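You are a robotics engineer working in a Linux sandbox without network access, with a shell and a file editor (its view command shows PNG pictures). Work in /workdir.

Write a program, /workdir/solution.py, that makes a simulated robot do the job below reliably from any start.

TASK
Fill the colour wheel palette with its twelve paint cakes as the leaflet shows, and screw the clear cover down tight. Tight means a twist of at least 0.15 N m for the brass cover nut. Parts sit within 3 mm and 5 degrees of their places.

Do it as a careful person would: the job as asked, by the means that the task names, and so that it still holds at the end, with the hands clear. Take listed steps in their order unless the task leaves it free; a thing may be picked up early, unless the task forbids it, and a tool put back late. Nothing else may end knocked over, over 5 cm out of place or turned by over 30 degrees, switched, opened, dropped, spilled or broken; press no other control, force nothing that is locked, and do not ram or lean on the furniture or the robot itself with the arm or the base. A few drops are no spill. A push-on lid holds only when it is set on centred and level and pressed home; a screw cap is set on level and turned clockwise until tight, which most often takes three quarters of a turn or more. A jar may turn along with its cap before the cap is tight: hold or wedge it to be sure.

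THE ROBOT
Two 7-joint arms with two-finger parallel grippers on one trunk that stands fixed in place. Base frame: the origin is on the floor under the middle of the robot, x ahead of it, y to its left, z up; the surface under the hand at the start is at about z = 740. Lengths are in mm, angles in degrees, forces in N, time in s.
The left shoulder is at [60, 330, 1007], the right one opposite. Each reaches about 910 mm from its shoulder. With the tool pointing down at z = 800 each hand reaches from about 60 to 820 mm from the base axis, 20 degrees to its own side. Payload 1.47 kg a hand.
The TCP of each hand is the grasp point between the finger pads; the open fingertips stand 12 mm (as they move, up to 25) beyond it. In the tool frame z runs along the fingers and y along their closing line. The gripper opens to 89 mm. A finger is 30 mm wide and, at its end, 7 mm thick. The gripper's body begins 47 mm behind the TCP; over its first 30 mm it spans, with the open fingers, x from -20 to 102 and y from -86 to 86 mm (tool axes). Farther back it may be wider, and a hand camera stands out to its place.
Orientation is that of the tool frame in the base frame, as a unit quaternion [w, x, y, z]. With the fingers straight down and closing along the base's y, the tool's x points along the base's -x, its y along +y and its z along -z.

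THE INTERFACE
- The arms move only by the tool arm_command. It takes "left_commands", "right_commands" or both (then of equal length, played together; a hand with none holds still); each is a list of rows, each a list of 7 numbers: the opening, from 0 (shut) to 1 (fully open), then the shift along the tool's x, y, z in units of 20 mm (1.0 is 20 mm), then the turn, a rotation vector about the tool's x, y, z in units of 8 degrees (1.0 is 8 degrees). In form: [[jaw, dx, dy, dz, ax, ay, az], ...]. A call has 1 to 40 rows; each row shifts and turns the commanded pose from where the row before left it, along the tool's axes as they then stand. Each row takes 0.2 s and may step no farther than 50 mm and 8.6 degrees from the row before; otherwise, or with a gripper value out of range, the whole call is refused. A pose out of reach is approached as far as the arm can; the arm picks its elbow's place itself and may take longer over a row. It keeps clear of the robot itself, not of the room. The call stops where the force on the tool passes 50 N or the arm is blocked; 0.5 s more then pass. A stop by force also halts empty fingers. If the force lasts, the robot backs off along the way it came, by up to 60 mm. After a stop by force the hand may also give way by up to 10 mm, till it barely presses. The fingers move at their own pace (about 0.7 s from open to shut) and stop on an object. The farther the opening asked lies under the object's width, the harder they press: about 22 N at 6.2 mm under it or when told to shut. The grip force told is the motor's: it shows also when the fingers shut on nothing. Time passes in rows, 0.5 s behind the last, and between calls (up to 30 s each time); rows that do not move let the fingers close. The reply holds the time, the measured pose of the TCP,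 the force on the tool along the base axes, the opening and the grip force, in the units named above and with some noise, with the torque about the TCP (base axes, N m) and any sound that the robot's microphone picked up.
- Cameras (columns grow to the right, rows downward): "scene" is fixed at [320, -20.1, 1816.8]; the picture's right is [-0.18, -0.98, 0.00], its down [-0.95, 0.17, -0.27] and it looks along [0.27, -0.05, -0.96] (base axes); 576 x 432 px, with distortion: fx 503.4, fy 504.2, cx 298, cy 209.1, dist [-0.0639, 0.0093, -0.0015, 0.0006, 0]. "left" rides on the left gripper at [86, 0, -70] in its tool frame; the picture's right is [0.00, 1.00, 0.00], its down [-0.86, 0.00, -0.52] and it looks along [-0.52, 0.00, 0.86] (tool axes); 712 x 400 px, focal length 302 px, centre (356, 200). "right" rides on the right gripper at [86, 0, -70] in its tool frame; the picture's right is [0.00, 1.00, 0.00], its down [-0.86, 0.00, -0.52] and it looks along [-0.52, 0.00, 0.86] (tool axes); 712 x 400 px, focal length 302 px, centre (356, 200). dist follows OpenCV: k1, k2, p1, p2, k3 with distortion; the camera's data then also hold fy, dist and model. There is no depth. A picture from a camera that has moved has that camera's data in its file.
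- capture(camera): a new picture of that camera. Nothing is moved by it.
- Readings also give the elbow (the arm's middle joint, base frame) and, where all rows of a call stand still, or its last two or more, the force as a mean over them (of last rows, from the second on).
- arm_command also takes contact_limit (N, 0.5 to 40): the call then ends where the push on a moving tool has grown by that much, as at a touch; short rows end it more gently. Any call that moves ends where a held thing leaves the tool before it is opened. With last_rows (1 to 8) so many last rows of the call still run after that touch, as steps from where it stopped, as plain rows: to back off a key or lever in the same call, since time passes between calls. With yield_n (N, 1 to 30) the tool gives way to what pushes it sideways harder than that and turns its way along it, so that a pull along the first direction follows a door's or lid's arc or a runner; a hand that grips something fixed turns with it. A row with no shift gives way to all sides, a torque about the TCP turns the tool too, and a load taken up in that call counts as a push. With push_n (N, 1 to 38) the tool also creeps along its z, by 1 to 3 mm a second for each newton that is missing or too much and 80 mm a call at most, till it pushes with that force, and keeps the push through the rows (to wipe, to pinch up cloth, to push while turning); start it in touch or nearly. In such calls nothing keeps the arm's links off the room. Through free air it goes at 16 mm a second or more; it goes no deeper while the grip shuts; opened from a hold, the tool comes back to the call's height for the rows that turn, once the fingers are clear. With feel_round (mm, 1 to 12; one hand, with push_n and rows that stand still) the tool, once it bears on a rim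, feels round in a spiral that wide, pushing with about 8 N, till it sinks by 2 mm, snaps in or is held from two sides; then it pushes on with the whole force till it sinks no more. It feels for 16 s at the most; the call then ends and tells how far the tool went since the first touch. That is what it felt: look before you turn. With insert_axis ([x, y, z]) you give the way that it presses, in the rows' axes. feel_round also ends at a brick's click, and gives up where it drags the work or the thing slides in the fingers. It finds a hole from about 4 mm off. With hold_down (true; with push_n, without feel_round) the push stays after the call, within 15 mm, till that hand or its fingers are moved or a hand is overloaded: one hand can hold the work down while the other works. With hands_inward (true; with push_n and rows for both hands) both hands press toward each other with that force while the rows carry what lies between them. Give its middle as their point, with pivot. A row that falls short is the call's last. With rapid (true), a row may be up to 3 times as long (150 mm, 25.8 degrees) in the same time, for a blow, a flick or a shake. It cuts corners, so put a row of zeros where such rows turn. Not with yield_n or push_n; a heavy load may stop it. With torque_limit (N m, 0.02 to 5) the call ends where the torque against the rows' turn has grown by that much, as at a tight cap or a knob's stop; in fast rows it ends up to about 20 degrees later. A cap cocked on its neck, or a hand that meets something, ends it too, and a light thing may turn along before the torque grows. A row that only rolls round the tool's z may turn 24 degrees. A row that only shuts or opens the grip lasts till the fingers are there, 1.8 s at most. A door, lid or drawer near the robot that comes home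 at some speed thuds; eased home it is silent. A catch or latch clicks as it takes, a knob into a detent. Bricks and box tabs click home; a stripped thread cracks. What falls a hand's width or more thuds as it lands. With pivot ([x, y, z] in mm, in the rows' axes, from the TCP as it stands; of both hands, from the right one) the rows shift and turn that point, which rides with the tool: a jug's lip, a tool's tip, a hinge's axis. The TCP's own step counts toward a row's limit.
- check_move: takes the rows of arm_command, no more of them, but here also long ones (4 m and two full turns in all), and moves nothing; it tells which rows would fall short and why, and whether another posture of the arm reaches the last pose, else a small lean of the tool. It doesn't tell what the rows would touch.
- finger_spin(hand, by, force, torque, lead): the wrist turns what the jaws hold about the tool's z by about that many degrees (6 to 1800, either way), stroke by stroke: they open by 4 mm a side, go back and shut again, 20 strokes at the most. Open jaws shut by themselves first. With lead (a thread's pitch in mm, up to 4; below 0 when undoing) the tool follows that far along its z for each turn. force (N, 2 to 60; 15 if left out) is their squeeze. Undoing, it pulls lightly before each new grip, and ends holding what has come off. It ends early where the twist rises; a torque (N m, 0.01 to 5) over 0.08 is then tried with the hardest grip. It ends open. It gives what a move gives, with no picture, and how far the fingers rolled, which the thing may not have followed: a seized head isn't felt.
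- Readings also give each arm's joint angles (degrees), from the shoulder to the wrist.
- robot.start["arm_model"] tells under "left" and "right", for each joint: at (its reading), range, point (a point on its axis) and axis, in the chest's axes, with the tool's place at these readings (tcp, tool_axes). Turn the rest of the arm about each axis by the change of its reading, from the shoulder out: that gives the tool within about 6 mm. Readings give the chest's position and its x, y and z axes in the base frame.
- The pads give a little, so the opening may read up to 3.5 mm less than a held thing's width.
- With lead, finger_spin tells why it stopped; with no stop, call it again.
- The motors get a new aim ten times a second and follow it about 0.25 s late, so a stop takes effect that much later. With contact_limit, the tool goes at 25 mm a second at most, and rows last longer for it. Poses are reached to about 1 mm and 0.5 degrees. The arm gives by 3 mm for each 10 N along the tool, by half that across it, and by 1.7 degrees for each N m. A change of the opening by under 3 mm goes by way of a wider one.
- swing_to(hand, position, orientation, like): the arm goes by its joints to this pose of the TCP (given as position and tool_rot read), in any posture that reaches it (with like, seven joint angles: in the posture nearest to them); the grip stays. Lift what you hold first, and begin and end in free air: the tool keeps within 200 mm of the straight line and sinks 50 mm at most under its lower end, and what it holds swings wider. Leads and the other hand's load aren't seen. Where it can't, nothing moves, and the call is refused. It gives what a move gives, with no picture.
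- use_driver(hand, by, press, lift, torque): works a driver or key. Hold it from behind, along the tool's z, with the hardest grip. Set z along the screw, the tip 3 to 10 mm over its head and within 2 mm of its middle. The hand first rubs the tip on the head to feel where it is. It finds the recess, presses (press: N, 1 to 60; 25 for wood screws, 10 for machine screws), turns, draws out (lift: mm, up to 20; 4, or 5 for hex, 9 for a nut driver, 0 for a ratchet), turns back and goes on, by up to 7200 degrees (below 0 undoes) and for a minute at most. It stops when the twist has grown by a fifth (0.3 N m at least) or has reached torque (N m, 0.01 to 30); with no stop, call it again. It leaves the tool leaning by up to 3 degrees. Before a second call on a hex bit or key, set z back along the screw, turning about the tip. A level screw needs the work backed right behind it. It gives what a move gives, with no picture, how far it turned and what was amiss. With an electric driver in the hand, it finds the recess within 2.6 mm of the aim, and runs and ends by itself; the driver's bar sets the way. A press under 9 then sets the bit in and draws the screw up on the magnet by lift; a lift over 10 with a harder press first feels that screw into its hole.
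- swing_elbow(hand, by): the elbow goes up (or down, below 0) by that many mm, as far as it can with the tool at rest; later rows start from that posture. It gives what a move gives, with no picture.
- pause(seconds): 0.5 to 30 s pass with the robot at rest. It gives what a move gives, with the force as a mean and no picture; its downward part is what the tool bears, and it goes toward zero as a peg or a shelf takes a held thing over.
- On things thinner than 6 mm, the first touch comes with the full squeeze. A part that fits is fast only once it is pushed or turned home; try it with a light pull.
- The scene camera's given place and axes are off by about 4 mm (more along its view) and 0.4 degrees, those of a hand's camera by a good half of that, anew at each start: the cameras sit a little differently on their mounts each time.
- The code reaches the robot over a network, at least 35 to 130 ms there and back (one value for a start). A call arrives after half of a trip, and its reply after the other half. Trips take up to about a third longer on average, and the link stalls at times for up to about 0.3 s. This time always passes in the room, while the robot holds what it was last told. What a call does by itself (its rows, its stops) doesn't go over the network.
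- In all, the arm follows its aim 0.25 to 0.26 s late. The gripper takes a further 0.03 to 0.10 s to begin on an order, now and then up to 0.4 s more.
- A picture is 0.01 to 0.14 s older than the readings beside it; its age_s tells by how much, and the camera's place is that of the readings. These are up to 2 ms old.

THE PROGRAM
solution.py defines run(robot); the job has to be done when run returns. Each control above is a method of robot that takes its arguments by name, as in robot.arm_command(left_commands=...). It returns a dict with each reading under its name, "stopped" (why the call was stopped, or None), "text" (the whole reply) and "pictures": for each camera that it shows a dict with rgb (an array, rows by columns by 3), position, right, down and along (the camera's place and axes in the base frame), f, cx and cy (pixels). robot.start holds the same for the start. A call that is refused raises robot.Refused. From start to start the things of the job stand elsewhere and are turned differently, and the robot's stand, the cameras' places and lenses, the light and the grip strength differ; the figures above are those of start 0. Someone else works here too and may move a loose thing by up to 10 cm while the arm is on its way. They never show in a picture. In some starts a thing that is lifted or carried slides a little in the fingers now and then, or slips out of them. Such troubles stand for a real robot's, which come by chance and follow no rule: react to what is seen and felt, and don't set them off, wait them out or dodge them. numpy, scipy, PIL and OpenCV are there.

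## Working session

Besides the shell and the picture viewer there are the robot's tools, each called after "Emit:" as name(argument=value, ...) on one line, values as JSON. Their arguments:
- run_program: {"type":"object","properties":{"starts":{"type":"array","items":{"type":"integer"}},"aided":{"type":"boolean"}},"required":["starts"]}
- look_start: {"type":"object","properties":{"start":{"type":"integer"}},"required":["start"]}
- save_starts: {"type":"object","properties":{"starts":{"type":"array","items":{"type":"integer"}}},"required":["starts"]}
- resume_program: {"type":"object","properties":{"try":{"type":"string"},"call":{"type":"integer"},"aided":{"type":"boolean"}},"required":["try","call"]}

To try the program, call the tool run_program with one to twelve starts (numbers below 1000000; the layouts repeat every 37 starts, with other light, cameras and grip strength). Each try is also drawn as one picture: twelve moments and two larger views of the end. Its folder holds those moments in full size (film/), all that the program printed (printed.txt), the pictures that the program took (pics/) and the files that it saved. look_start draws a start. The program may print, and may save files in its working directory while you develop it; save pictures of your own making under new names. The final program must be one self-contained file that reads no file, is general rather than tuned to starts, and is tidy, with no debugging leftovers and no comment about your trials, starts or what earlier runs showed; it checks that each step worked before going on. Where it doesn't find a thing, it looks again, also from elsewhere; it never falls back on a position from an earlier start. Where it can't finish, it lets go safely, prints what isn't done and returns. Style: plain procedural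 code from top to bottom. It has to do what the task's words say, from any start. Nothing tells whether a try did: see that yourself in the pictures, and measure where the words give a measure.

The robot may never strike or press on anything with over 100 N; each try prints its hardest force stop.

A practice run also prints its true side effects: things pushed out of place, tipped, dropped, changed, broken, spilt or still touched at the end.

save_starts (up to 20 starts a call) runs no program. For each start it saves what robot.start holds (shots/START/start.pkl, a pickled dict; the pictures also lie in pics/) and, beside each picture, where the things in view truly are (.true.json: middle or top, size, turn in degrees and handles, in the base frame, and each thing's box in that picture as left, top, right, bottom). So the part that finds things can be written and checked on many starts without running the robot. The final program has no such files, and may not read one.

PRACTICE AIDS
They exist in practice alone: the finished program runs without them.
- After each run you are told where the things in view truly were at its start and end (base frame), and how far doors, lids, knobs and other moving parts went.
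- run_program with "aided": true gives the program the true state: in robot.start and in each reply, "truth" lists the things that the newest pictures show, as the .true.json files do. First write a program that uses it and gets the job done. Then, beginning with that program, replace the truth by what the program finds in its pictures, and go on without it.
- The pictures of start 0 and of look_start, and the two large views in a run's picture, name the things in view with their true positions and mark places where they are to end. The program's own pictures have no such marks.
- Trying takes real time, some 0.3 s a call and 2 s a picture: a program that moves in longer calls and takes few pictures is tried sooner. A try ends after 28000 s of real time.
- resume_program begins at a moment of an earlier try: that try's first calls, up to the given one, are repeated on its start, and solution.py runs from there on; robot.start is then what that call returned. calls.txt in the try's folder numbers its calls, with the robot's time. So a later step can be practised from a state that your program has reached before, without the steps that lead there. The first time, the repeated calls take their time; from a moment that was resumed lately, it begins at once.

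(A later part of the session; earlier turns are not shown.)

```bash
cd /workdir; ls; cat build.sh; wc -l src/*.py dev/*.py; cat src/a_head.py src/b_move.py
```

```text
build.sh
dev
pics
runs
shots
solution.py
src
start0
truth.py
#!/bin/sh
cd /workdir
cat src/[a-h]_*.py > solution.py
[ "$1" = final ] || cat dev/trace.py >> solution.py
python -m py_compile solution.py && rm -rf __pycache__
   145 src/a_head.py
   124 src/b_move.py
    77 src/c_view.py
   162 src/d_fit.py
   286 src/e_find.py
   220 src/f_plan.py
   196 src/g_track.py
   267 src/h_job.py
    55 dev/base.py
    15 dev/chk.py
    10 dev/colm.py
    63 dev/data.py
    13 dev/drop.py
    27 dev/empty.py
    23 dev/flip.py
    49 dev/gather.py
    10 dev/geo.py
    24 dev/ih.py
    22 dev/leaf.py
    20 dev/leaf2.py
    13 dev/mont.py
    11 dev/pi.py
    18 dev/srch.py
    32 dev/sum.py
    20 dev/t1.py
    17 dev/tb.py
    16 dev/tr.py
    82 dev/trace.py
    31 dev/v0.py
    60 dev/v1.py
    37 dev/v2.py
    38 dev/v3.py
  2183 total
"""Fill the colour wheel palette as the leaflet shows and screw its cover down.

The hand cameras find everything by fitting the known shapes to edges. The right hand fills
the wells and fits cover and nut. Cakes that are out of its reach, lean or lie on their side
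are first stood upright on a free spot. Lengths are in mm, angles in degrees.
"""
from types import SimpleNamespace as Record

import cv2
import numpy as np
from scipy import ndimage, optimize
from scipy.spatial.transform import Rotation

# The leaflet's order, clockwise from the yellow dot; steps 2 to 5 take three cakes each.
CAKES = ["yellow", "orange", "red", "pink", "purple", "blue",
         "teal", "green", "brown", "black", "grey", "white"]
DOTS = {0: "yellow", 2: "red", 5: "blue"}
# Linear colours as a share of the grey table's.
ALBEDO = {"yellow": (2.2, 1.4, 0.09), "orange": (2.1, 0.45, 0.07), "red": (1.6, 0.1, 0.1),
          "pink": (2.2, 0.37, 0.9), "purple": (0.52, 0.18, 1.05), "blue": (0.13, 0.25, 1.2),
          "teal": (0.08, 0.77, 0.7), "green": (0.25, 1.05, 0.12), "brown": (0.56, 0.22, 0.09),
          "black": (0.1, 0.1, 0.09), "grey": (0.75, 0.75, 0.75), "white": (2.2, 2.15, 2.0),
          "nut": (1.0, 0.65, 0.08)}
WOOD, ENAMEL = (0.71, 0.45, 0.24), (2.0, 2.0, 1.8)

# The round parts: radius, half height, and the height of a narrower foot.
CAKE, NUT, KNOB = (13.0, 10.0, 0.0), (14.0, 7.0, 4.0), (17.0, 9.5, 3.0)
CAKE_IN_WELL = (13.0, 10.0, 7.3)
ROUNDING = {CAKE: (0.6, 2.1), CAKE_IN_WELL: (0.6, 0.0), NUT: (1.0, 1.0), KNOB: (0.6, 0.0)}
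COVER_RADIUS, COVER_PLATE, NUT_HOLE, NUT_BOSS = 96.0, 3.0, 4.0, 6.6
# The palette; heights count from the top of its disc.
DISC_RADIUS, DISC_THICK = 98.7, 8.4
WELL_CIRCLE, WELL_INNER, WELL_OUTER, WELL_HEIGHT = 75.0, 13.45, 16.65, 7.9
DOT_CIRCLE, DOT_RADIUS = 46.8, 7.0
HUB_RADIUS, HUB_HEIGHT, STUD_HEIGHT = 15.8, 22.3, 53.6
# Heights of a part's middle: where it meets its rim or the stud, to where it slides, where it ends.
HEIGHTS = {"cake": (17.9, 10.6, 10.6), "cover": (63.1, 31.8, 31.8), "nut": (60.6, 54.5, 48.4)}
THREAD_LEAD, TWIST = 1.0, 0.22
# The share of a seated part's outline that the pictures have to bear out.
SITS = 0.4
# The work place. The leaflet leans back from just behind the board.
TABLE, BOARD_TOP, BOARD_HALF = 740.0, 749.0, np.array([160.0, 340.0])
LEAFLET_GAP, LEAFLET_LEAN, LEAFLET_HALF = 12.0, 0.58, 210.0
AREA = (235.0, 930.0, -680.0, 560.0)

# The robot.
SHOULDER = {"left": np.array([60.0, 330.0, 1007.0]), "right": np.array([60.0, -330.0, 1007.0])}
PARK = {"left": np.array([330.0, 310.0, 1000.0]), "right": np.array([330.0, -400.0, 1000.0])}
OTHER = {"left": "right", "right": "left"}
ARM_LINKS, WRIST_OFFSET, WRIST_LENGTH, REACH = (297.6, 351.2), 76.0, 247.0, 632.0
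FULL_GAP, TIP, SEATING_LEAN = 89.0, 25.0, 18.0
LOW, HIGH, SWING, HOVER = 826.0, 860.0, 910.0, 36.0
SURVEY = [("left", 406, 220, 15), ("left", 562, 220, 31), ("left", 682, 220, 31), ("right", 405, -330, 15),
          ("right", 622, -330, 31), ("right", 682, -50, 31), ("right", 562, -50, 31), ("right", 406, -50, 15)]
CAMERA_PLACE = np.array([86.0, 0.0, -70.0])
CAMERA_AXES = np.array([[0, 1, 0], [-0.8551, 0, -0.5186], [-0.5186, 0, 0.8551]]).T
TONES = np.array([[0.33, 0.7, -0.4], [0.34, -0.7, -0.4], [0.33, 0.0, 0.8]], np.float32)
UP = np.array([0.0, 0.0, 1.0])
FLIP = np.diag([1.0, -1.0, -1.0])


class GiveUp(Exception):
    """The job can't be carried on."""


# ---------------------------------------------------------------- geometry

def unit(v):
    return v / np.maximum(np.linalg.norm(v, axis=-1, keepdims=True), 1e-9)


def length(v):
    return np.linalg.norm(v, axis=-1)


def turn(vector):
    return Rotation.from_rotvec(vector, degrees=True).as_matrix()


def level(angle):
    """The level unit vector with this compass angle."""
    a = np.radians(angle)
    return np.stack([np.cos(a), np.sin(a), 0 * a], axis=-1)


def compass(v):
    return np.degrees(np.arctan2(v[1], v[0]))


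def angle_between(a, b):
    return np.degrees(np.arccos(np.clip(a @ b, -1, 1)))


def frame_about(axis, towards):
    """Axes with z along axis and x as near to towards as can be."""
    y = np.cross(axis, towards)
    y = unit(y if length(y) > 1e-6 else np.cross(axis, [0.6, 0.8, 0.0]))
    return np.column_stack([np.cross(y, axis), y, axis])


def tool(heading, tilt=0.0):
    """Fingers down, the camera's side towards heading and raised by tilt."""
    return turn(heading * UP) @ turn([0, -tilt, 0]) @ FLIP


def turn_between(a, b):
    """The rotation vector that takes orientation a to b."""
    return Rotation.from_matrix(b @ a.T).as_rotvec(degrees=True)


def aligning(a, b):
    """The least turn that takes direction a to b."""
    return turn(angle_between(a, b) * unit(np.cross(a, b)))


def posture(hand, place, rot):
    """Joint angles of the arm's plain posture, elbow up, for a tool pose; and how far it stretches."""
    z, side = rot[:, 2], 1 if hand == "left" else -1
    flange = place - WRIST_LENGTH * z - SHOULDER[hand]
    forearm = unit(flange) - 0.5 * UP
    for _ in range(8):
        out = unit(forearm - (forearm @ z) * z)
        wrist = flange - WRIST_OFFSET * out
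        span, slope, bearing = length(wrist), angle_between(unit(wrist), UP), compass(wrist)
        upper, lower = (np.degrees(np.arccos(np.clip((a * a + span * span - b * b) / (2 * a * span), -1, 1)))
                        for a, b in (ARM_LINKS, ARM_LINKS[::-1]))
        shoulder, pitch = slope - upper - 10.2, slope + lower + 12.8
        forearm = np.sin(np.radians(pitch)) * level(bearing) + np.cos(np.radians(pitch)) * UP
    across = level(bearing + 90)
    twist = np.degrees(np.arctan2(z @ across, z @ np.cross(across, forearm)))
    roll = np.degrees(np.arctan2(rot[:, 1] @ out, rot[:, 0] @ out))
    return np.array([-side * bearing, shoulder, 0, pitch - shoulder, -side * twist,
                     angle_between(forearm, z), side * roll]), span


def strain(hand, place, rot):
    """A cost that grows as a tool pose nears the limits of the arm; infinite beyond them."""
    joints, span = posture(hand, place, rot)
    twist, bend, roll = np.abs(joints[4:])
    if span > REACH or joints[3] > 168 or twist > 105 or bend < 10 or roll > 163:
        return np.inf
    return (0.12 * max(0.0, roll - 110) + 0.1 * max(0.0, span - 605) + 0.3 * max(0.0, joints[3] - 150)
            + 0.6 * max(0.0, 28 - bend) + 0.1 * max(0.0, twist - 50))


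# ---------------------------------------------------------------- moving

def measured(w, hand):
    q = w.reply[hand + "_tool_rot"]
    rot = Rotation.from_quat([q[1], q[2], q[3], q[0]]).as_matrix()
    return np.array(w.reply[hand + "_position"], float), rot


def gap(w, hand):
    return w.reply[hand + "_finger_gap"]


def holding(w, hand):
    return w.jaw[hand] == 0 and gap(w, hand) > 12


def send(w, hand, rows, **options):
    """Play rows. True if they all ran; if not, the aim is set to where the tool is."""
    for i in range(0, len(rows), 40):
        w.reply = w.robot.arm_command(**{hand + "_commands": rows[i:i + 40]}, **options)
        if w.reply["stopped"]:
            w.aim[hand] = measured(w, hand)
            return False
    return True


def follow(w, hand, poses, step=40.0, **options):
    """Move straight from pose to pose, step mm a row. True if the tool got to the last one."""
    (place, rot), rows = w.aim[hand], []
    for goal, goal_rot in poses:
        way, swing = goal - place, turn_between(rot, goal_rot)
        count = int(np.ceil(max(length(way) / step, length(swing) / 7.5) - 1e-3))
        for _ in range(count):
            rows.append([w.jaw[hand], *(way @ rot / count / 20).tolist(), *(swing @ rot / count / 8).tolist()])
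            place, rot = place + way / count, turn(swing / count) @ rot
    if not send(w, hand, rows, **options):
        return False
    reached = measured(w, hand)
    arrived = length(reached[0] - place) < 8.0 and length(turn_between(reached[1], rot)) < 2.5
    w.aim[hand] = (place, rot) if arrived else reached
    return arrived


def shift(w, hand, by, step=20.0, **options):
    place, rot = w.aim[hand]
    return follow(w, hand, [(place + by, rot)], step, **options)


def home_in(w, hand, goal, rot, within, **options):
    """Move until the measured tool stands at a pose, in spite of the arm's play. False if it is stopped."""
    for share in (1.0, 0.7, 0.7, 0.7, 0.7, 0.7):
        (place, now), (aim, aim_rot) = measured(w, hand), w.aim[hand]
        error, twist = goal - place, turn_between(now, rot)
        if length((error @ rot)[:2]) < within and abs(error @ rot[:, 2]) < 1.2 and length(twist) < 0.8:
            break
        if not follow(w, hand, [(aim + share * error, turn(share * twist) @ aim_rot)], 10.0, **options):
            return False
    return True


def set_gap(w, hand, opening):
    w.jaw[hand] = opening / FULL_GAP
    send(w, hand, [[w.jaw[hand], 0, 0, 0, 0, 0, 0]] * 2)


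def raised(place, height):
    return np.array([place[0], place[1], max(place[2], height)])


def easy_place(w, hand, place):
    """The nearest place where the hand, pointing down, can roll freely and clear of the leaflet."""
    away = (place - SHOULDER[hand])[:2]
    x, y = SHOULDER[hand][:2] + unit(away) * np.clip(length(away), 330.0, 670.0)
    return np.array([min(x, w.leaflet[0] - 55.0), y, place[2]])


def pointing_down(hand, place, roll):
    """The pose with the fingers straight down and the last joint at this angle."""
    return place, tool(compass(place - SHOULDER[hand]) + (roll if hand == "left" else -roll))


def swing(w, hand, place, rot):
    """Go by the joints to a pose in free air, into the plain posture."""
    x, y, z, s = Rotation.from_matrix(rot).as_quat().tolist()
    try:
        w.reply = w.robot.swing_to(hand=hand, position=place.tolist(), orientation=[s, x, y, z],
                                   like=posture(hand, place, rot)[0].tolist())
    except w.robot.Refused:
        return
    w.aim[hand] = measured(w, hand)


def travel(w, hand, goal, rot, height=HIGH, second_try=False):
    """Take the hand up, across and down to a pose; the other hand makes way. True if it got there.
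    Rows let the elbow drift aside, so far rolls and moves towards the wall on the left are swings."""
    other = OTHER[hand]
    if goal is not PARK[hand] and length(w.aim[other][0] - PARK[other]) > 30:
        travel(w, other, PARK[other], tool(0))
    laden, (start, start_rot) = holding(w, hand), w.aim[hand]
    step = 22.0 if laden else 45.0
    plain, roll = posture(hand, start, start_rot)[0], posture(hand, goal, rot)[0][6]
    drift = np.abs(w.reply[hand + "_joint angles"] - plain)[[2, 4]].max()
    outwards = hand == "left" and goal[1] > start[1] + 60
    by_joints = second_try or outwards or drift > (55 if laden else 25) or (abs(roll - plain[6]) > 45 and not laden)
    if height < HIGH and any(length((start + t * (goal - start) - w.palette.centre)[:2]) < 60
                             for t in np.linspace(0, 1, 40)):
        height = HIGH
    ends = [easy_place(w, hand, raised(p, SWING if by_joints else height)) for p in (start, goal)]
    poses = [(raised(start, height), start_rot)]
    if by_joints:
        follow(w, hand, poses + [pointing_down(hand, ends[0], plain[6])], step)
        if holding(w, hand) == laden:
            swing(w, hand, *pointing_down(hand, ends[1], roll))
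        if length(w.aim[hand][0] - ends[1]) > 10 or holding(w, hand) != laden:
            return False
        poses = []
    elif length(turn_between(start_rot, rot)) > 20 or abs(roll - plain[6]) > 90:
        poses += [pointing_down(hand, ends[0] + t * (ends[1] - ends[0]), plain[6] + t * (roll - plain[6]))
                  for t in np.linspace(0, 1, 2 + int(abs(roll - plain[6]) // 100))]
    if follow(w, hand, poses + [(raised(goal, height), rot), (goal, rot)], step):
        return True
    return not second_try and holding(w, hand) == laden and travel(w, hand, goal, rot, height, True)
```

```bash
cd /workdir; cat src/c_view.py src/d_fit.py
```

```text
# ---------------------------------------------------------------- pictures

def look(w, hand):
    """A picture from the hand at rest, with the pose it was taken from."""
    w.reply = w.robot.pause(seconds=0.5)
    picture = w.robot.capture(camera=hand)["pictures"][hand]
    return make_view(w, hand, picture, measured(w, hand)[0], gap(w, hand))


def make_view(w, hand, picture, place, opening):
    axes = np.column_stack([picture["right"], picture["down"], picture["along"]])
    rot = Rotation.from_matrix(axes @ CAMERA_AXES.T).as_matrix()
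    rgb = np.asarray(picture["rgb"], np.float32)
    view = Record(hand=hand, place=place, rot=rot, rgb=rgb, light=(rgb / 255) ** 2.2, f=picture["f"],
                  middle=np.array([picture["cx"], picture["cy"]]) - 0.5, edges=None)
    mount_camera(view, w.mount[hand])
    view.free = np.ones(rgb.shape[:2], np.uint8)
    tip = np.interp(opening, [0, 26, 53, 70, 89], [24.5, 25, 22.5, 18.5, 12])
    for side in (-1, 1):
        finger = [[x, side * (opening / 2 + y), tip + z] for x in (-16, 16)
                  for y, z in ((-1, -1), (8, -1), (-1, -70), (13, -30), (32, -70))]
        hide(view, place + np.array(finger) @ rot.T)
    view.free = cv2.erode(view.free, np.ones((7, 7), np.uint8), borderValue=0)
    return view


def hide(view, points):
    """Mark the part of a view that lies behind these points as out of sight."""
    corners = np.clip(project(view, points), -3000, 3000).round().astype(np.int32)
    view.free = cv2.fillConvexPoly(view.free.copy(), cv2.convexHull(corners), 0)


def halved(view):
    """The same view at half the size, for searching near things."""
    small = Record(**vars(view))
    small.rgb = cv2.resize(view.rgb, None, fx=0.5, fy=0.5, interpolation=cv2.INTER_AREA)
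    small.light = (small.rgb / 255) ** 2.2
    small.free = view.free[::2, ::2] & view.free[1::2, 1::2]
    small.f, small.middle, small.edges = view.f / 2, view.middle / 2 - 0.25, None
    return small


def mount_camera(view, mount):
    """Place the camera; mount is its shift and turn from where it should sit on the hand."""
    axes = view.rot @ CAMERA_AXES
    view.eye = view.place + view.rot @ CAMERA_PLACE + axes @ mount[:3]
    view.axes = axes @ turn(mount[3:])


def project(view, points):
    q = (points - view.eye) @ view.axes
    return view.middle + view.f * q[..., :2] / np.maximum(q[..., 2:], 1.0)


def sample(image, pixels, how=cv2.INTER_LINEAR):
    grid = np.asarray(pixels, np.float32).reshape(-1, pixels.shape[-2], 2)
    values = cv2.remap(image, np.clip(grid, -50, 2000), None, how)
    return values.reshape(pixels.shape[:-1] + image.shape[2:])


def in_sight(view, pixels):
    return sample(view.free, pixels, cv2.INTER_NEAREST) > 0


def on_plane(view, pixel, height):
    ray = view.axes @ np.append((pixel - view.middle) / view.f, 1.0)
    return view.eye + ray * (height - view.eye[2]) / ray[2]


def look_from(w, hand, place, rot):
    """Look from a tool pose, or from the nearest one that is easy to reach."""
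    if not holding(w, hand):
        w.jaw[hand] = 1.0
    travel(w, hand, easy_place(w, hand, np.array(place, float)), rot)
    return look(w, hand)


# ---------------------------------------------------------------- fitting shapes to edges
# An outline has a row for each of its points: the point, the step along the edge, and which
# side is brighter (1 the outer, -1 the inner, 0 either). A pose has a centre and a rot.

def pose(centre, rot):
    return Record(centre=np.array(centre, float), rot=rot)


def circle(centre, radius, count, brighter=0):
    out = level(np.arange(count) * 360.0 / count)
    along = np.cross(UP, out) * radius * 2 * np.pi / count
    return np.column_stack([centre + radius * out, along, np.full(count, brighter)])


def line(start, end, count):
    t = (np.arange(count)[:, None] + 0.5) / count
    return np.column_stack([start + t * (end - start), 0 * t + (end - start) / count, 0 * t])


def rim(eye, radius, height, facing, rounding, count):
    """What an eye sees of a rounded circular edge that faces up (1) or down (-1)."""
    rows = circle(height * UP, radius, count)
    out, ray = rows[:, :3] * [1, 1, 0] / radius, eye - rows[:, :3]
    towards = (out * ray).sum(1)
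    normal = unit(np.abs(np.column_stack([ray[:, 2], towards])))
    rows[:, :3] -= rounding * ((1 - normal[:, :1]) * out + (1 - normal[:, 1:]) * facing * UP)
    return rows[(towards > 0) | (facing * ray[:, 2] > 0)]


def drum(size):
    """The outline that a round part shows to an eye."""
    radius, half, foot = size
    upper, lower = ROUNDING[size]

    def outline(eye):
        parts = [rim(eye, radius, half, 1, upper, 28), rim(eye, radius, foot - half, -1, lower, 28)]
        if size == NUT and abs(eye[2]) > half:
            parts.append(circle(np.sign(eye[2]) * half * UP, NUT_HOLE, 10))
            if eye[2] < 0:
                parts += [rim(eye, NUT_BOSS, -half, -1, 0.0, 16), rim(eye, NUT_BOSS, foot - half, 1, 0.0, 16)]
        if length(eye[:2]) > radius:
            for side in (-1, 1):
                out = radius * level(compass(eye) + side * np.degrees(np.arccos(radius / length(eye[:2]))))
                parts.append(line(out + (foot + lower - half) * UP, out + (half - upper) * UP, 6))
        return np.vstack(parts)
    return outline


def well_centre(index):
    """Middle of a well's rim in the palette's axes, whose x points at the yellow dot."""
    return WELL_CIRCLE * level(-30.0 * index) + WELL_HEIGHT * UP


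def palette_outline(wells, dots=DOTS):
    parts = [circle(0 * UP, DISC_RADIUS, 96), circle(HUB_HEIGHT * UP, HUB_RADIUS, 20)]
    parts += [circle(DOT_CIRCLE * level(-30.0 * i), DOT_RADIUS, 16, 1) for i in dots]
    for i in wells:
        parts += [circle(well_centre(i), WELL_INNER, 20, 1), circle(well_centre(i), WELL_OUTER, 20, -1)]
    return lambda eye: np.vstack(parts)


def placed(shape, at, view):
    """Points, steps and bright sides of a shape at a pose, as a view sees it."""
    rows = shape((view.eye - at.centre) @ at.rot)
    return at.centre + rows[:, :3] @ at.rot.T, rows[:, 3:6] @ at.rot.T, rows[:, 6]


def edge_maps(view):
    """For eight directions, how clearly each pixel lies on a sharp edge, from 0 to 255."""
    if view.edges is None:
        tone = cv2.GaussianBlur(np.log(view.rgb + 12) @ TONES, (0, 0), 0.7)
        dx, dy = (cv2.Sobel(tone, -1, a, 1 - a) / 8 for a in (1, 0))
        xx, xy, yy = (dx * dx).sum(2), (dx * dy).sum(2), (dy * dy).sum(2)
        across = [np.sqrt(np.abs(c * c * xx + 2 * c * s * xy + s * s * yy))
                  for c, s, _ in level(22.5 * np.arange(8)).tolist()]
        maps = []
        for k in range(8):
            near, far = ([np.roll(across[k], np.round(r * side * level(22.5 * k)[1::-1]).astype(int), (0, 1))
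                          for side in (-1, 1)] for r in (1.1, 3.0))
            sharp = np.maximum(across[k] - 0.7 * across[k - 4] - 0.7 * np.minimum(*far) - 0.003, 0)
            crest = (255 * sharp / (sharp + 0.015) * (across[k] >= np.maximum(*near))).astype(np.uint8)
            wide = cv2.dilate(crest, np.ones((3, 3)))
            maps.append(crest // 5 + wide // 2 + (cv2.dilate(wide, np.ones((3, 3))) * 0.3).astype(np.uint8))
        view.edges = np.array(maps)
    return view.edges


def evidence(view, shape, at, shifts):
    """For each shift of a pose: the length of outline that the picture bears out, and that in sight."""
    points, steps, _ = placed(shape, at, view)
    q = ((points - view.eye) @ view.axes + (shifts @ view.axes)[:, None]).astype(np.float32)
    slant = q[..., :2] / np.maximum(q[..., 2:], 1.0)
    steps = (steps @ view.axes).astype(np.float32)
    dx, dy = steps[:, 0] - slant[..., 0] * steps[:, 2], steps[:, 1] - slant[..., 1] * steps[:, 2]
    direction = (np.arctan2(dx, -dy) * (8 / np.pi) + 8.5).astype(int) % 8
    column, row = (np.clip(view.middle[k] + 0.5 + view.f * slant[..., k], 0, view.free.shape[1 - k] - 1)
                   .astype(int) for k in (0, 1))
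    seen = np.hypot(dx, dy) * view.free[row, column]
    return np.array([(edge_maps(view)[direction, row, column] * seen).sum(1) / 255, seen.sum(1)])


def find_edges(view, pixels, normals, brighter, reach):
    """Offset along each normal to the clearest edge nearby, and how strong that edge is."""
    steps = np.arange(-reach - 1.5, reach + 1.6, 0.5)
    lines = pixels[:, None] + normals[:, None] * steps[:, None]
    aside = normals[:, None, ::-1] * [1, -1]
    profile = sum(sample(view.light, lines + k * aside, cv2.INTER_CUBIC) for k in (-1, 0, 1)) / 3
    profile = profile / (np.abs(profile).mean(1, keepdims=True) + 0.004)
    slope = (profile[:, 4:] - profile[:, :-4]) @ TONES
    strength = length(slope) * (brighter[:, None] * slope[..., 0] >= 0)
    before, here, after = strength[:, :-2], strength[:, 1:-1], strength[:, 2:]
    offsets = steps[3:-3] + 0.25 * (before - after) / np.minimum(before - 2 * here + after, -1e-6)
    peaks = here * ((here > before) & (here > after))
    best = (peaks / (1 + (offsets / reach) ** 2)).argmax(1)
    rows = np.arange(len(pixels))
    return offsets[rows, best], peaks[rows, best]


def edge_equations(view, shape, at, reach):
    """Misfit of the outline in pixels, its weights, and its slopes by the pose and by the mount."""
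    points, steps, brighter = placed(shape, at, view)
    pixels = project(view, points)
    along = (project(view, points + 0.1 * steps) - pixels) * 10
    normals = unit(along)[:, ::-1] * [-1, 1]
    misfit, strength = find_edges(view, pixels, normals, brighter, reach)
    misfit = np.clip(misfit, -reach, reach)
    weight = np.minimum(strength / 0.15, 1.0) ** 2
    seen = in_sight(view, pixels[None])[0] * np.minimum(length(along) / 3, 1.0)
    q = (points - view.eye) @ view.axes
    depth = np.maximum(q[:, 2:], 1.0)
    slope = np.hstack([normals, -(normals * q[:, :2]).sum(1, keepdims=True) / depth]) * view.f / depth
    by_mount = -np.hstack([slope, np.radians(np.cross(q, slope))])
    slope = slope @ view.axes.T
    by_pose = np.hstack([slope, np.radians(np.cross(points - at.centre, slope))])
    return misfit, weight * seen, np.hstack([by_pose, by_mount]), seen


def fit(views, shape, start, spread, reaches, axes=np.eye(3), mount=None):
    """Adjust a pose to the edges; spread is its leeway in mm and degrees along axes. A mount that
    is given is adjusted too. The result's support is the share of the outline in sight that fits."""
    basis = np.kron(np.eye(4), np.eye(3))
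    basis[:3, :3] = basis[3:6, 3:6] = axes
    leeway = np.concatenate([spread, [1e-4] * 6 if mount is None else [4.0] * 3 + [0.5] * 3])
    stiffness = np.diag(1 / leeway ** 2)
    at, change = start, np.zeros(12)
    for reach in reaches:
        misfit, weight, slopes, seen = (np.concatenate(part) for part in
                                        zip(*[edge_equations(v, shape, at, reach) for v in views]))
        slopes, step = slopes @ basis, np.zeros(12)
        for scale in (0.5 * reach, 0.3 * reach, 0.2 * reach):
            trust = slopes.T * weight / (1 + ((misfit - slopes @ step) / scale) ** 2) / scale ** 2 / 4
            step = np.linalg.solve(trust @ slopes + stiffness, trust @ misfit - stiffness @ change)
        change += step
        at = pose(start.centre + axes @ change[:3], turn(axes @ change[3:6]) @ start.rot)
        if mount is not None:
            mount += step[6:]
            for view in views:
                mount_camera(view, mount)
    at.support = weight @ np.exp(-((misfit - slopes @ step) / 0.9) ** 2) / (seen.sum() + 3)
    return at
```

```bash
cd /workdir; cat src/e_find.py
```

```text
# ---------------------------------------------------------------- finding things

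def grid(x_from, x_to, y_from, y_to, step):
    x, y = np.meshgrid(np.arange(x_from, x_to + 0.01, step), np.arange(y_from, y_to + 0.01, step), indexing="ij")
    return np.stack([x, y, 0 * x], axis=-1)


def around(reach, step):
    return grid(-reach, reach, -reach, reach, step)


def score_map(views, shape, at, shifts, doubt):
    """How well the views bear out a shape at each shift; doubt mm of outline count as missing anyhow."""
    batches = np.array_split(shifts.reshape(-1, 3), shifts.size // 3000 + 1)
    found, seen = sum(np.hstack([evidence(view, shape, at, batch) for batch in batches]) for view in views)
    return (found / (seen + doubt)).reshape(shifts.shape[:2])


def best_shift(views, shape, at, shifts, doubt):
    scores = score_map(views, shape, at, shifts, doubt)
    best = pose(at.centre + shifts.reshape(-1, 3)[scores.argmax()], at.rot)
    best.score = scores.max()
    return best


def score_of(views, shape, at):
    return score_map(views, shape, at, around(0, 1), 25).item()


def colours_at(view, points):
    """Linear colours at points, and which of them are in sight."""
    pixels = project(view, points)
    return sample(view.light, pixels), in_sight(view, pixels)


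def board_outline(eye):
    """The board's upper edges, but for those whose side shows."""
    corners = np.array([[1, 1, 0], [-1, 1, 0], [-1, -1, 0], [1, -1, 0]]) * np.append(BOARD_HALF, 0)
    sides = np.vstack([line(corners[k - 1], corners[k], 80) for k in range(4)])
    return sides[((eye - sides[:, :3]) * unit(np.cross(sides[:, 3:6], UP))).sum(1) < 20]


def find_board(w, views):
    """The board is the wooden oblong on the grey table."""
    cells = grid(250, 950, -700, 550, 5.0) + BOARD_TOP * UP
    total, count = 0.0, 0.0
    for view in views:
        colour, seen = colours_at(view, cells)
        warmth = np.log((colour[..., 0] + 0.003) / (colour[..., 2] + 0.003))
        total, count = total + np.clip(warmth, -0.3, 1.4) * seen, count + seen
    wood = total / np.maximum(count, 1)
    wood = (wood - np.mean(np.percentile(wood[count > 0], [20, 85]))) * (count > 0)
    inside = ndimage.uniform_filter(wood, (BOARD_HALF * 2 / 5).astype(int), mode="constant")
    start = pose(cells.reshape(-1, 3)[inside.argmax()], np.eye(3))
    board = fit(views, board_outline, start, [20, 20, 0.01, 0.01, 0.01, 3], (14, 10, 6, 3))
    if inside.max() < 0.15 or board.support < 0.1:
        return False
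    w.board = board
    return True


def leaflet_corners(height):
    """Corners of the leaflet about the middle of its foot."""
    return np.array([[z * LEAFLET_LEAN, y * LEAFLET_HALF, z] for y, z in ((1, height), (1, 0), (-1, 0), (-1, height))])


def find_leaflet(w, views):
    """The leaflet's foot, somewhere along the board's far edge."""
    corners = leaflet_corners(120.0)
    sides = np.vstack([line(corners[k], corners[k + 1], 30) for k in range(3)])
    start = pose(w.board.centre + [BOARD_HALF[0] + LEAFLET_GAP, 0, TABLE - BOARD_TOP + 4], np.eye(3))
    cells = grid(-6, 12, -200, 200, 2.0)
    scores = score_map(views, lambda eye: sides, start, cells, 300)
    w.leaflet = start.centre + cells.reshape(-1, 3)[scores.argmax()]


def palette_rest(w, centre):
    """The pose in which the palette rests here: flat, or tipped from the board's edge to the table."""
    inset = board_inset(w, centre)
    if inset > 0 or inset < -DISC_RADIUS:
        return pose([*centre[:2], ground(w, centre) + DISC_THICK], np.eye(3))
    slope = (BOARD_TOP - TABLE) / (DISC_RADIUS - inset)
    tip = turn(np.degrees(slope) * np.cross(UP, off_board(w, centre)))
    return pose([*centre[:2], TABLE + slope * DISC_RADIUS + DISC_THICK], tip)


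def find_palette(w, views, area):
    """Rim and hub give the palette's place, the wells and the coloured dots its turn."""
    disc = np.vstack([circle(0 * UP, DISC_RADIUS, 64), circle(HUB_HEIGHT * UP, HUB_RADIUS, 12)])
    cells = grid(*area, 3.0)
    scores = score_map(views, lambda eye: disc, pose((BOARD_TOP + DISC_THICK - 2) * UP, np.eye(3)), cells, 500)
    peaks = np.flatnonzero(scores == ndimage.maximum_filter(scores, 9))
    empty = [i for i, name in enumerate(CAKES) if name not in w.seated]
    rings, found = palette_outline(range(12), ()), []
    for peak in peaks[np.argsort(-scores.flat[peaks])[:4]]:
        rest = palette_rest(w, cells.reshape(-1, 3)[peak])
        rest = best_shift(views, lambda eye: disc, rest, around(8, 2.0), 500)
        found.append(max((best_shift(views, rings, pose(rest.centre, rest.rot @ turn(a * UP)), around(4, 2.0), 1500)
                          for a in np.arange(0, 30, 1.5)), key=lambda p: p.score))
    best = max(found, key=lambda p: p.score)
    spots = DOT_CIRCLE * level(-30.0 * np.arange(12))[:, None] + circle(0 * UP, 3.5, 6)[:, :3]
    tints = []
    for view in views:
        colour, seen = colours_at(view, best.centre + spots @ best.rot.T)
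        if seen.all(1).sum() >= 7:
            tint = np.where(seen.all(1)[:, None], np.log(colour.mean(1) + 0.01), np.nan)
            tint -= np.nanmedian(tint, 0)
            tints.append(np.nan_to_num(tint - tint.mean(1, keepdims=True)))
    if best.score < 0.2 or not tints:
        return None
    tints = np.mean(tints, 0)
    match = np.array([[tints[(k + i) % 12] @ unit(tint_of(ALBEDO[name])) for i, name in DOTS.items()]
                      for k in range(12)])
    k = np.clip(match, -0.5, 0.5).sum(1).argmax()
    if np.sort(match[k])[1] < 0.15:
        return None
    best.rot = best.rot @ turn(-30.0 * k * UP)
    return fit(views, palette_outline(empty), best, [4, 4, 2, 1.5, 1.5, 3], (4, 3, 2))


def tint_of(colour):
    tint = np.log(np.asarray(colour) + 0.02)
    return tint - tint.mean(-1, keepdims=True)


def cover_outline(eye):
    return np.vstack([drum(KNOB)(eye), circle((COVER_PLATE - KNOB[1]) * UP, COVER_RADIUS, 72)])


def cover_rest(w, places, axis):
    """Where the cover's middle rests over these places with this axis: on the ground, the stud or other parts."""
    props = [w.palette.centre + STUD_HEIGHT * UP]
    props += [at.centre + 10 * UP + 12 * unit(axis * [1, 1, 0]) for name, at in parts(w).items() if name != "cover"]
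    away = np.array(props)[:, :2] - places[..., None, :2]
    propped = np.where(length(away) < COVER_RADIUS, np.array(props)[:, 2] + away @ axis[:2] / axis[2], 0.0).max(-1)
    grounded = ground(w, places + COVER_RADIUS * unit(axis * [1, 1, 0])) + COVER_RADIUS * length(axis[:2])
    return places * [1, 1, 0] + (np.maximum(grounded, propped * (axis[2] < 1))[..., None] + KNOB[1]) * UP


def find_cover(w, views, area):
    """The clear cover shows by its green rim and knob. It lies flat, or leans if it fell on something."""
    cells, middle, found = grid(*area, 3.0), np.array([np.mean(area[:2]), np.mean(area[2:]), BOARD_TOP]), []
    leaning = [turn(tilt * level(a + 90)) @ UP for tilt in (5, 11, 16, 21) for a in range(0, 360, 30 if tilt < 6 else 15)]
    for axes in ([UP], leaning):
        for axis in axes:
            away = (cells - w.palette.centre)[..., :2]
            likely = (length(away) < 200) & (unit(away) @ unit(axis[:2]) > 0.8) if axis[2] < 0.99 else length(away) > 40
            if likely.any():
                found.append(best_shift(views, cover_outline, pose(middle, frame_about(axis, level(0))),
                                        cover_rest(w, cells[likely][None], axis) - middle, 500))
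        spread = [4, 4, 1, 1, 1, 0.01] if len(axes) == 1 else [8, 8, 8, 5, 5, 0.01]
        fits = [fit(views, cover_outline, at, spread, (7, 5, 3, 2)) for at in sorted(found, key=lambda p: -p.score)[:6]]
        best = max(fits, key=lambda at: at.support)
        if best.support > 0.42 and score_map(views, cover_outline, best, around(0, 1), 500).item() > 0.3:
            return best
    return None


def closed_spots(view):
    """Places in a view that edges surround at about a cake's radius, with how fully they do."""
    edges, ring = edge_maps(view) * view.free, 0.0
    for k in range(16):
        ray = np.zeros((39, 39), np.uint8)
        ends = np.round(19 + np.outer([7, 19], level(22.5 * k)[:2])).astype(int).tolist()
        ring = ring + cv2.dilate(edges[k % 8], cv2.line(ray, ends[0], ends[1], 1)) / (16 * 255)
    ring = cv2.GaussianBlur(ring, (0, 0), 2.5)
    rows, columns = np.nonzero((ring == ndimage.maximum_filter(ring, 21)) & (ring > 0.55))
    return [(ring[r, c], on_plane(view, np.array([c, r]), BOARD_TOP + 10)) for r, c in zip(rows, columns)]


def underside(size, axis):
    """How high the middle of a round part with this axis is above its lowest point."""
    radius, half, foot = size
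    return max(half * abs(axis[2]), (half - foot * (axis[2] > 0)) * abs(axis[2]) + radius * length(axis[:2]))


def resting(w, size, centre, axis):
    """The pose of a round part that rests here with this axis."""
    lowest = centre + (8 * unit(axis * [1, 1, 0]) if 0.2 < axis[2] < 0.98 else 0)
    return pose([*centre[:2], floor(w, lowest) + underside(size, axis)], frame_about(axis, level(0)))


def uneven(w, point):
    return on_palette(w, point, 20) and not ("cover" in w.seated and on_palette(w, point, -10))


def blemish(w, views, size, at):
    """An empty well has a cake's outline but not its smooth face. This is what to take off a score for that."""
    if size != CAKE or "cover" in w.seated or not on_palette(w, at.centre):
        return 0.0
    face, rough = np.vstack([circle(0 * UP, r, 2 * r)[:, :3] for r in (2, 4, 7, 9)]), []
    for view in views:
        towards = unit(view.eye - at.centre) @ at.rot[:, 2]
        pixels = project(view, at.centre + (face + np.sign(towards) * CAKE[1] * UP) @ at.rot.T)[None]
        if abs(towards) > 0.35 and in_sight(view, pixels).all():
            tone = np.log(sample(view.rgb, pixels)[0].mean(1) + 12)
            rough.append(np.std(tone - face @ np.linalg.lstsq(face, tone, rcond=None)[0]))
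    return 1.5 * max(0.0, np.mean(rough or [0.1]) - 0.04)


def drum_guesses(w, views, size, near, reach):
    """The best pose of a round part near a place for each way to rest: upright, leaning, lying."""
    shape, shifts, guesses = drum(size), around(reach, 2.0), []
    tilts = {0: [0], 90: range(0, 360, 15), 180: [0]} if size == NUT else {0: [0], 90: range(0, 180, 15)}
    if uneven(w, near):
        tilts.update({tilt: range(0, 360, 30) for tilt in (22, 45)})
        shifts = np.vstack([shifts + height * UP for height in (0.0, -3.6, -7.3)])
    elif abs(board_inset(w, near)) < 30:
        tilts.update({tilt: compass(off_board(w, near)) + np.arange(-45, 46, 15) for tilt in (26, 40)})
    for tilt, directions in tilts.items():
        found = []
        for direction in directions:
            axis = turn(tilt * level(direction + 90)) @ UP
            at = best_shift(views, shape, resting(w, size, near, axis), shifts, 25)
            rest = resting(w, size, at.centre, axis)
            if rest.centre[2] != at.centre[2] and not uneven(w, near):
                at = best_shift(views, shape, rest, around(6, 2.0), 25)
            found.append(at)
        guesses.append(max(found, key=lambda at: at.score))
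        guesses[-1].score -= 0.025 * (tilt != 0) + blemish(w, views, size, guesses[-1])
    return sorted(guesses, key=lambda at: -at.score)


def refine_drum(w, views, size, guess):
    """Fit a resting part closely to the first view; where its height isn't known, to all of them."""
    rough, leans = uneven(w, guess.centre), 0.2 < guess.rot[2, 2] < 0.99
    spread = [3, 3, 3 if rough else 1 if leans else 0.2] + [8 if leans or rough else 0.01] * 2 + [8]
    guess = best_shift(views[:1], drum(size), guess, around(3.0, 0.6), 25)
    return fit(views if rough else views[:1], drum(size), guess, spread,
               (4, 3, 2, 1.5) if rough or guess.rot[2, 2] < 0.99 else (2, 1.5))


def shows_bottom(view, at):
    """A cake's top has a raised rim, which is dark inside at the back; its bottom has a dull bevel."""
    radii, ray = np.arange(9.0, 13.7, 0.2), (at.centre - view.eye) @ at.rot
    spokes = level(compass(ray) + np.arange(-40, 41, 5))[:, None] * radii[:, None]
    back, front = (project(view, at.centre + (CAKE[1] * UP + side * spokes) @ at.rot.T) for side in (1, -1))
    back, front = (np.log(sample(view.rgb, pixels, cv2.INTER_CUBIC).mean(2) + 12) for pixels in (back, front))
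    groove = np.median((np.minimum(back[:, 5:15], back[:, 14:24]) - back[:, 10:20]).max(1))
    return groove + np.median(front[:, 13:18].mean(1) - np.median(front[:, :7], 1)) < -0.035


def albedo_of(w, views, at):
    """The colour of a round part's upper side, as a share of what the table would show there."""
    top = at.centre + 9 * UP + circle(0 * UP, 7.5, 16)[:, :3]
    beside = at.centre + np.vstack([circle(0 * UP, r, 24)[:, :3] for r in (25, 33)])
    beside[:, 2] = ground(w, beside)
    under = np.where(beside[:, 2:] > TABLE, WOOD, 1.0)
    white = on_palette(w, beside)
    beside[white, 2], under[white] = w.palette.centre[2], ENAMEL
    albedos = []
    for view in views:
        (colour, seen), (light, lit) = colours_at(view, top[None]), colours_at(view, beside[None])
        if seen.sum() > 4 and lit.sum() > 4:
            light = (light[0] + 0.002)[lit[0]] / under[lit[0]]
            level_of = light.mean(1, keepdims=True)
            light = np.median(light / level_of, 0) * np.percentile(level_of, 60)
            albedos.append(np.median(colour[seen], 0) / light)
    return np.median(albedos, 0) if albedos else None


def find_drums(w, views, near, reach, palette_too):
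    """All that looks like a cake or the nut within reach of a place, with its colour."""
    views = [Record(**vars(v)) for v in views if edge_maps(v) is not None]
    for view in views:
        hide(view, w.leaflet + leaflet_corners(270.0) * [1, 1.02, 1])
    found, tried = [], [seat_of(w, name).centre for name in w.seated if name in CAKES]
    for _, spot in sorted((s for view in views for s in closed_spots(view)), key=lambda s: -s[0]):
        ring = spot + circle(0 * UP, 14.0, 6)[:, :3]
        seeing = [v for v in views if in_sight(v, project(v, ring)[None]).mean() > 0.6]
        seeing = sorted(seeing, key=lambda v: length(v.eye - spot))[:3]
        if (not seeing or length(spot[:2] - near[:2]) > reach
                or not (AREA[0] < spot[0] < AREA[1] and AREA[2] < spot[1] < AREA[3])
                or any(length(spot[:2] - p[:2]) < 10 for p in tried)
                or any(length(spot[:2] - at.centre[:2]) < 24 for at in found if at.score > 0.55)
                or ("cover" in w.things and length(spot[:2] - w.things["cover"].centre[:2]) < 28)
                or (on_palette(w, spot, 8) and not palette_too)):
            continue
        tried.append(spot)
        at = drum_guesses(w, seeing, CAKE, spot, 10)[0]
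        at.views = seeing
        found.append(at)
    found = sorted((at for at in found if at.score > 0.25), key=lambda at: -at.score)
    return [at for k, at in enumerate(found) if all(length(at.centre - b.centre) > 20 for b in found[:k])]
```

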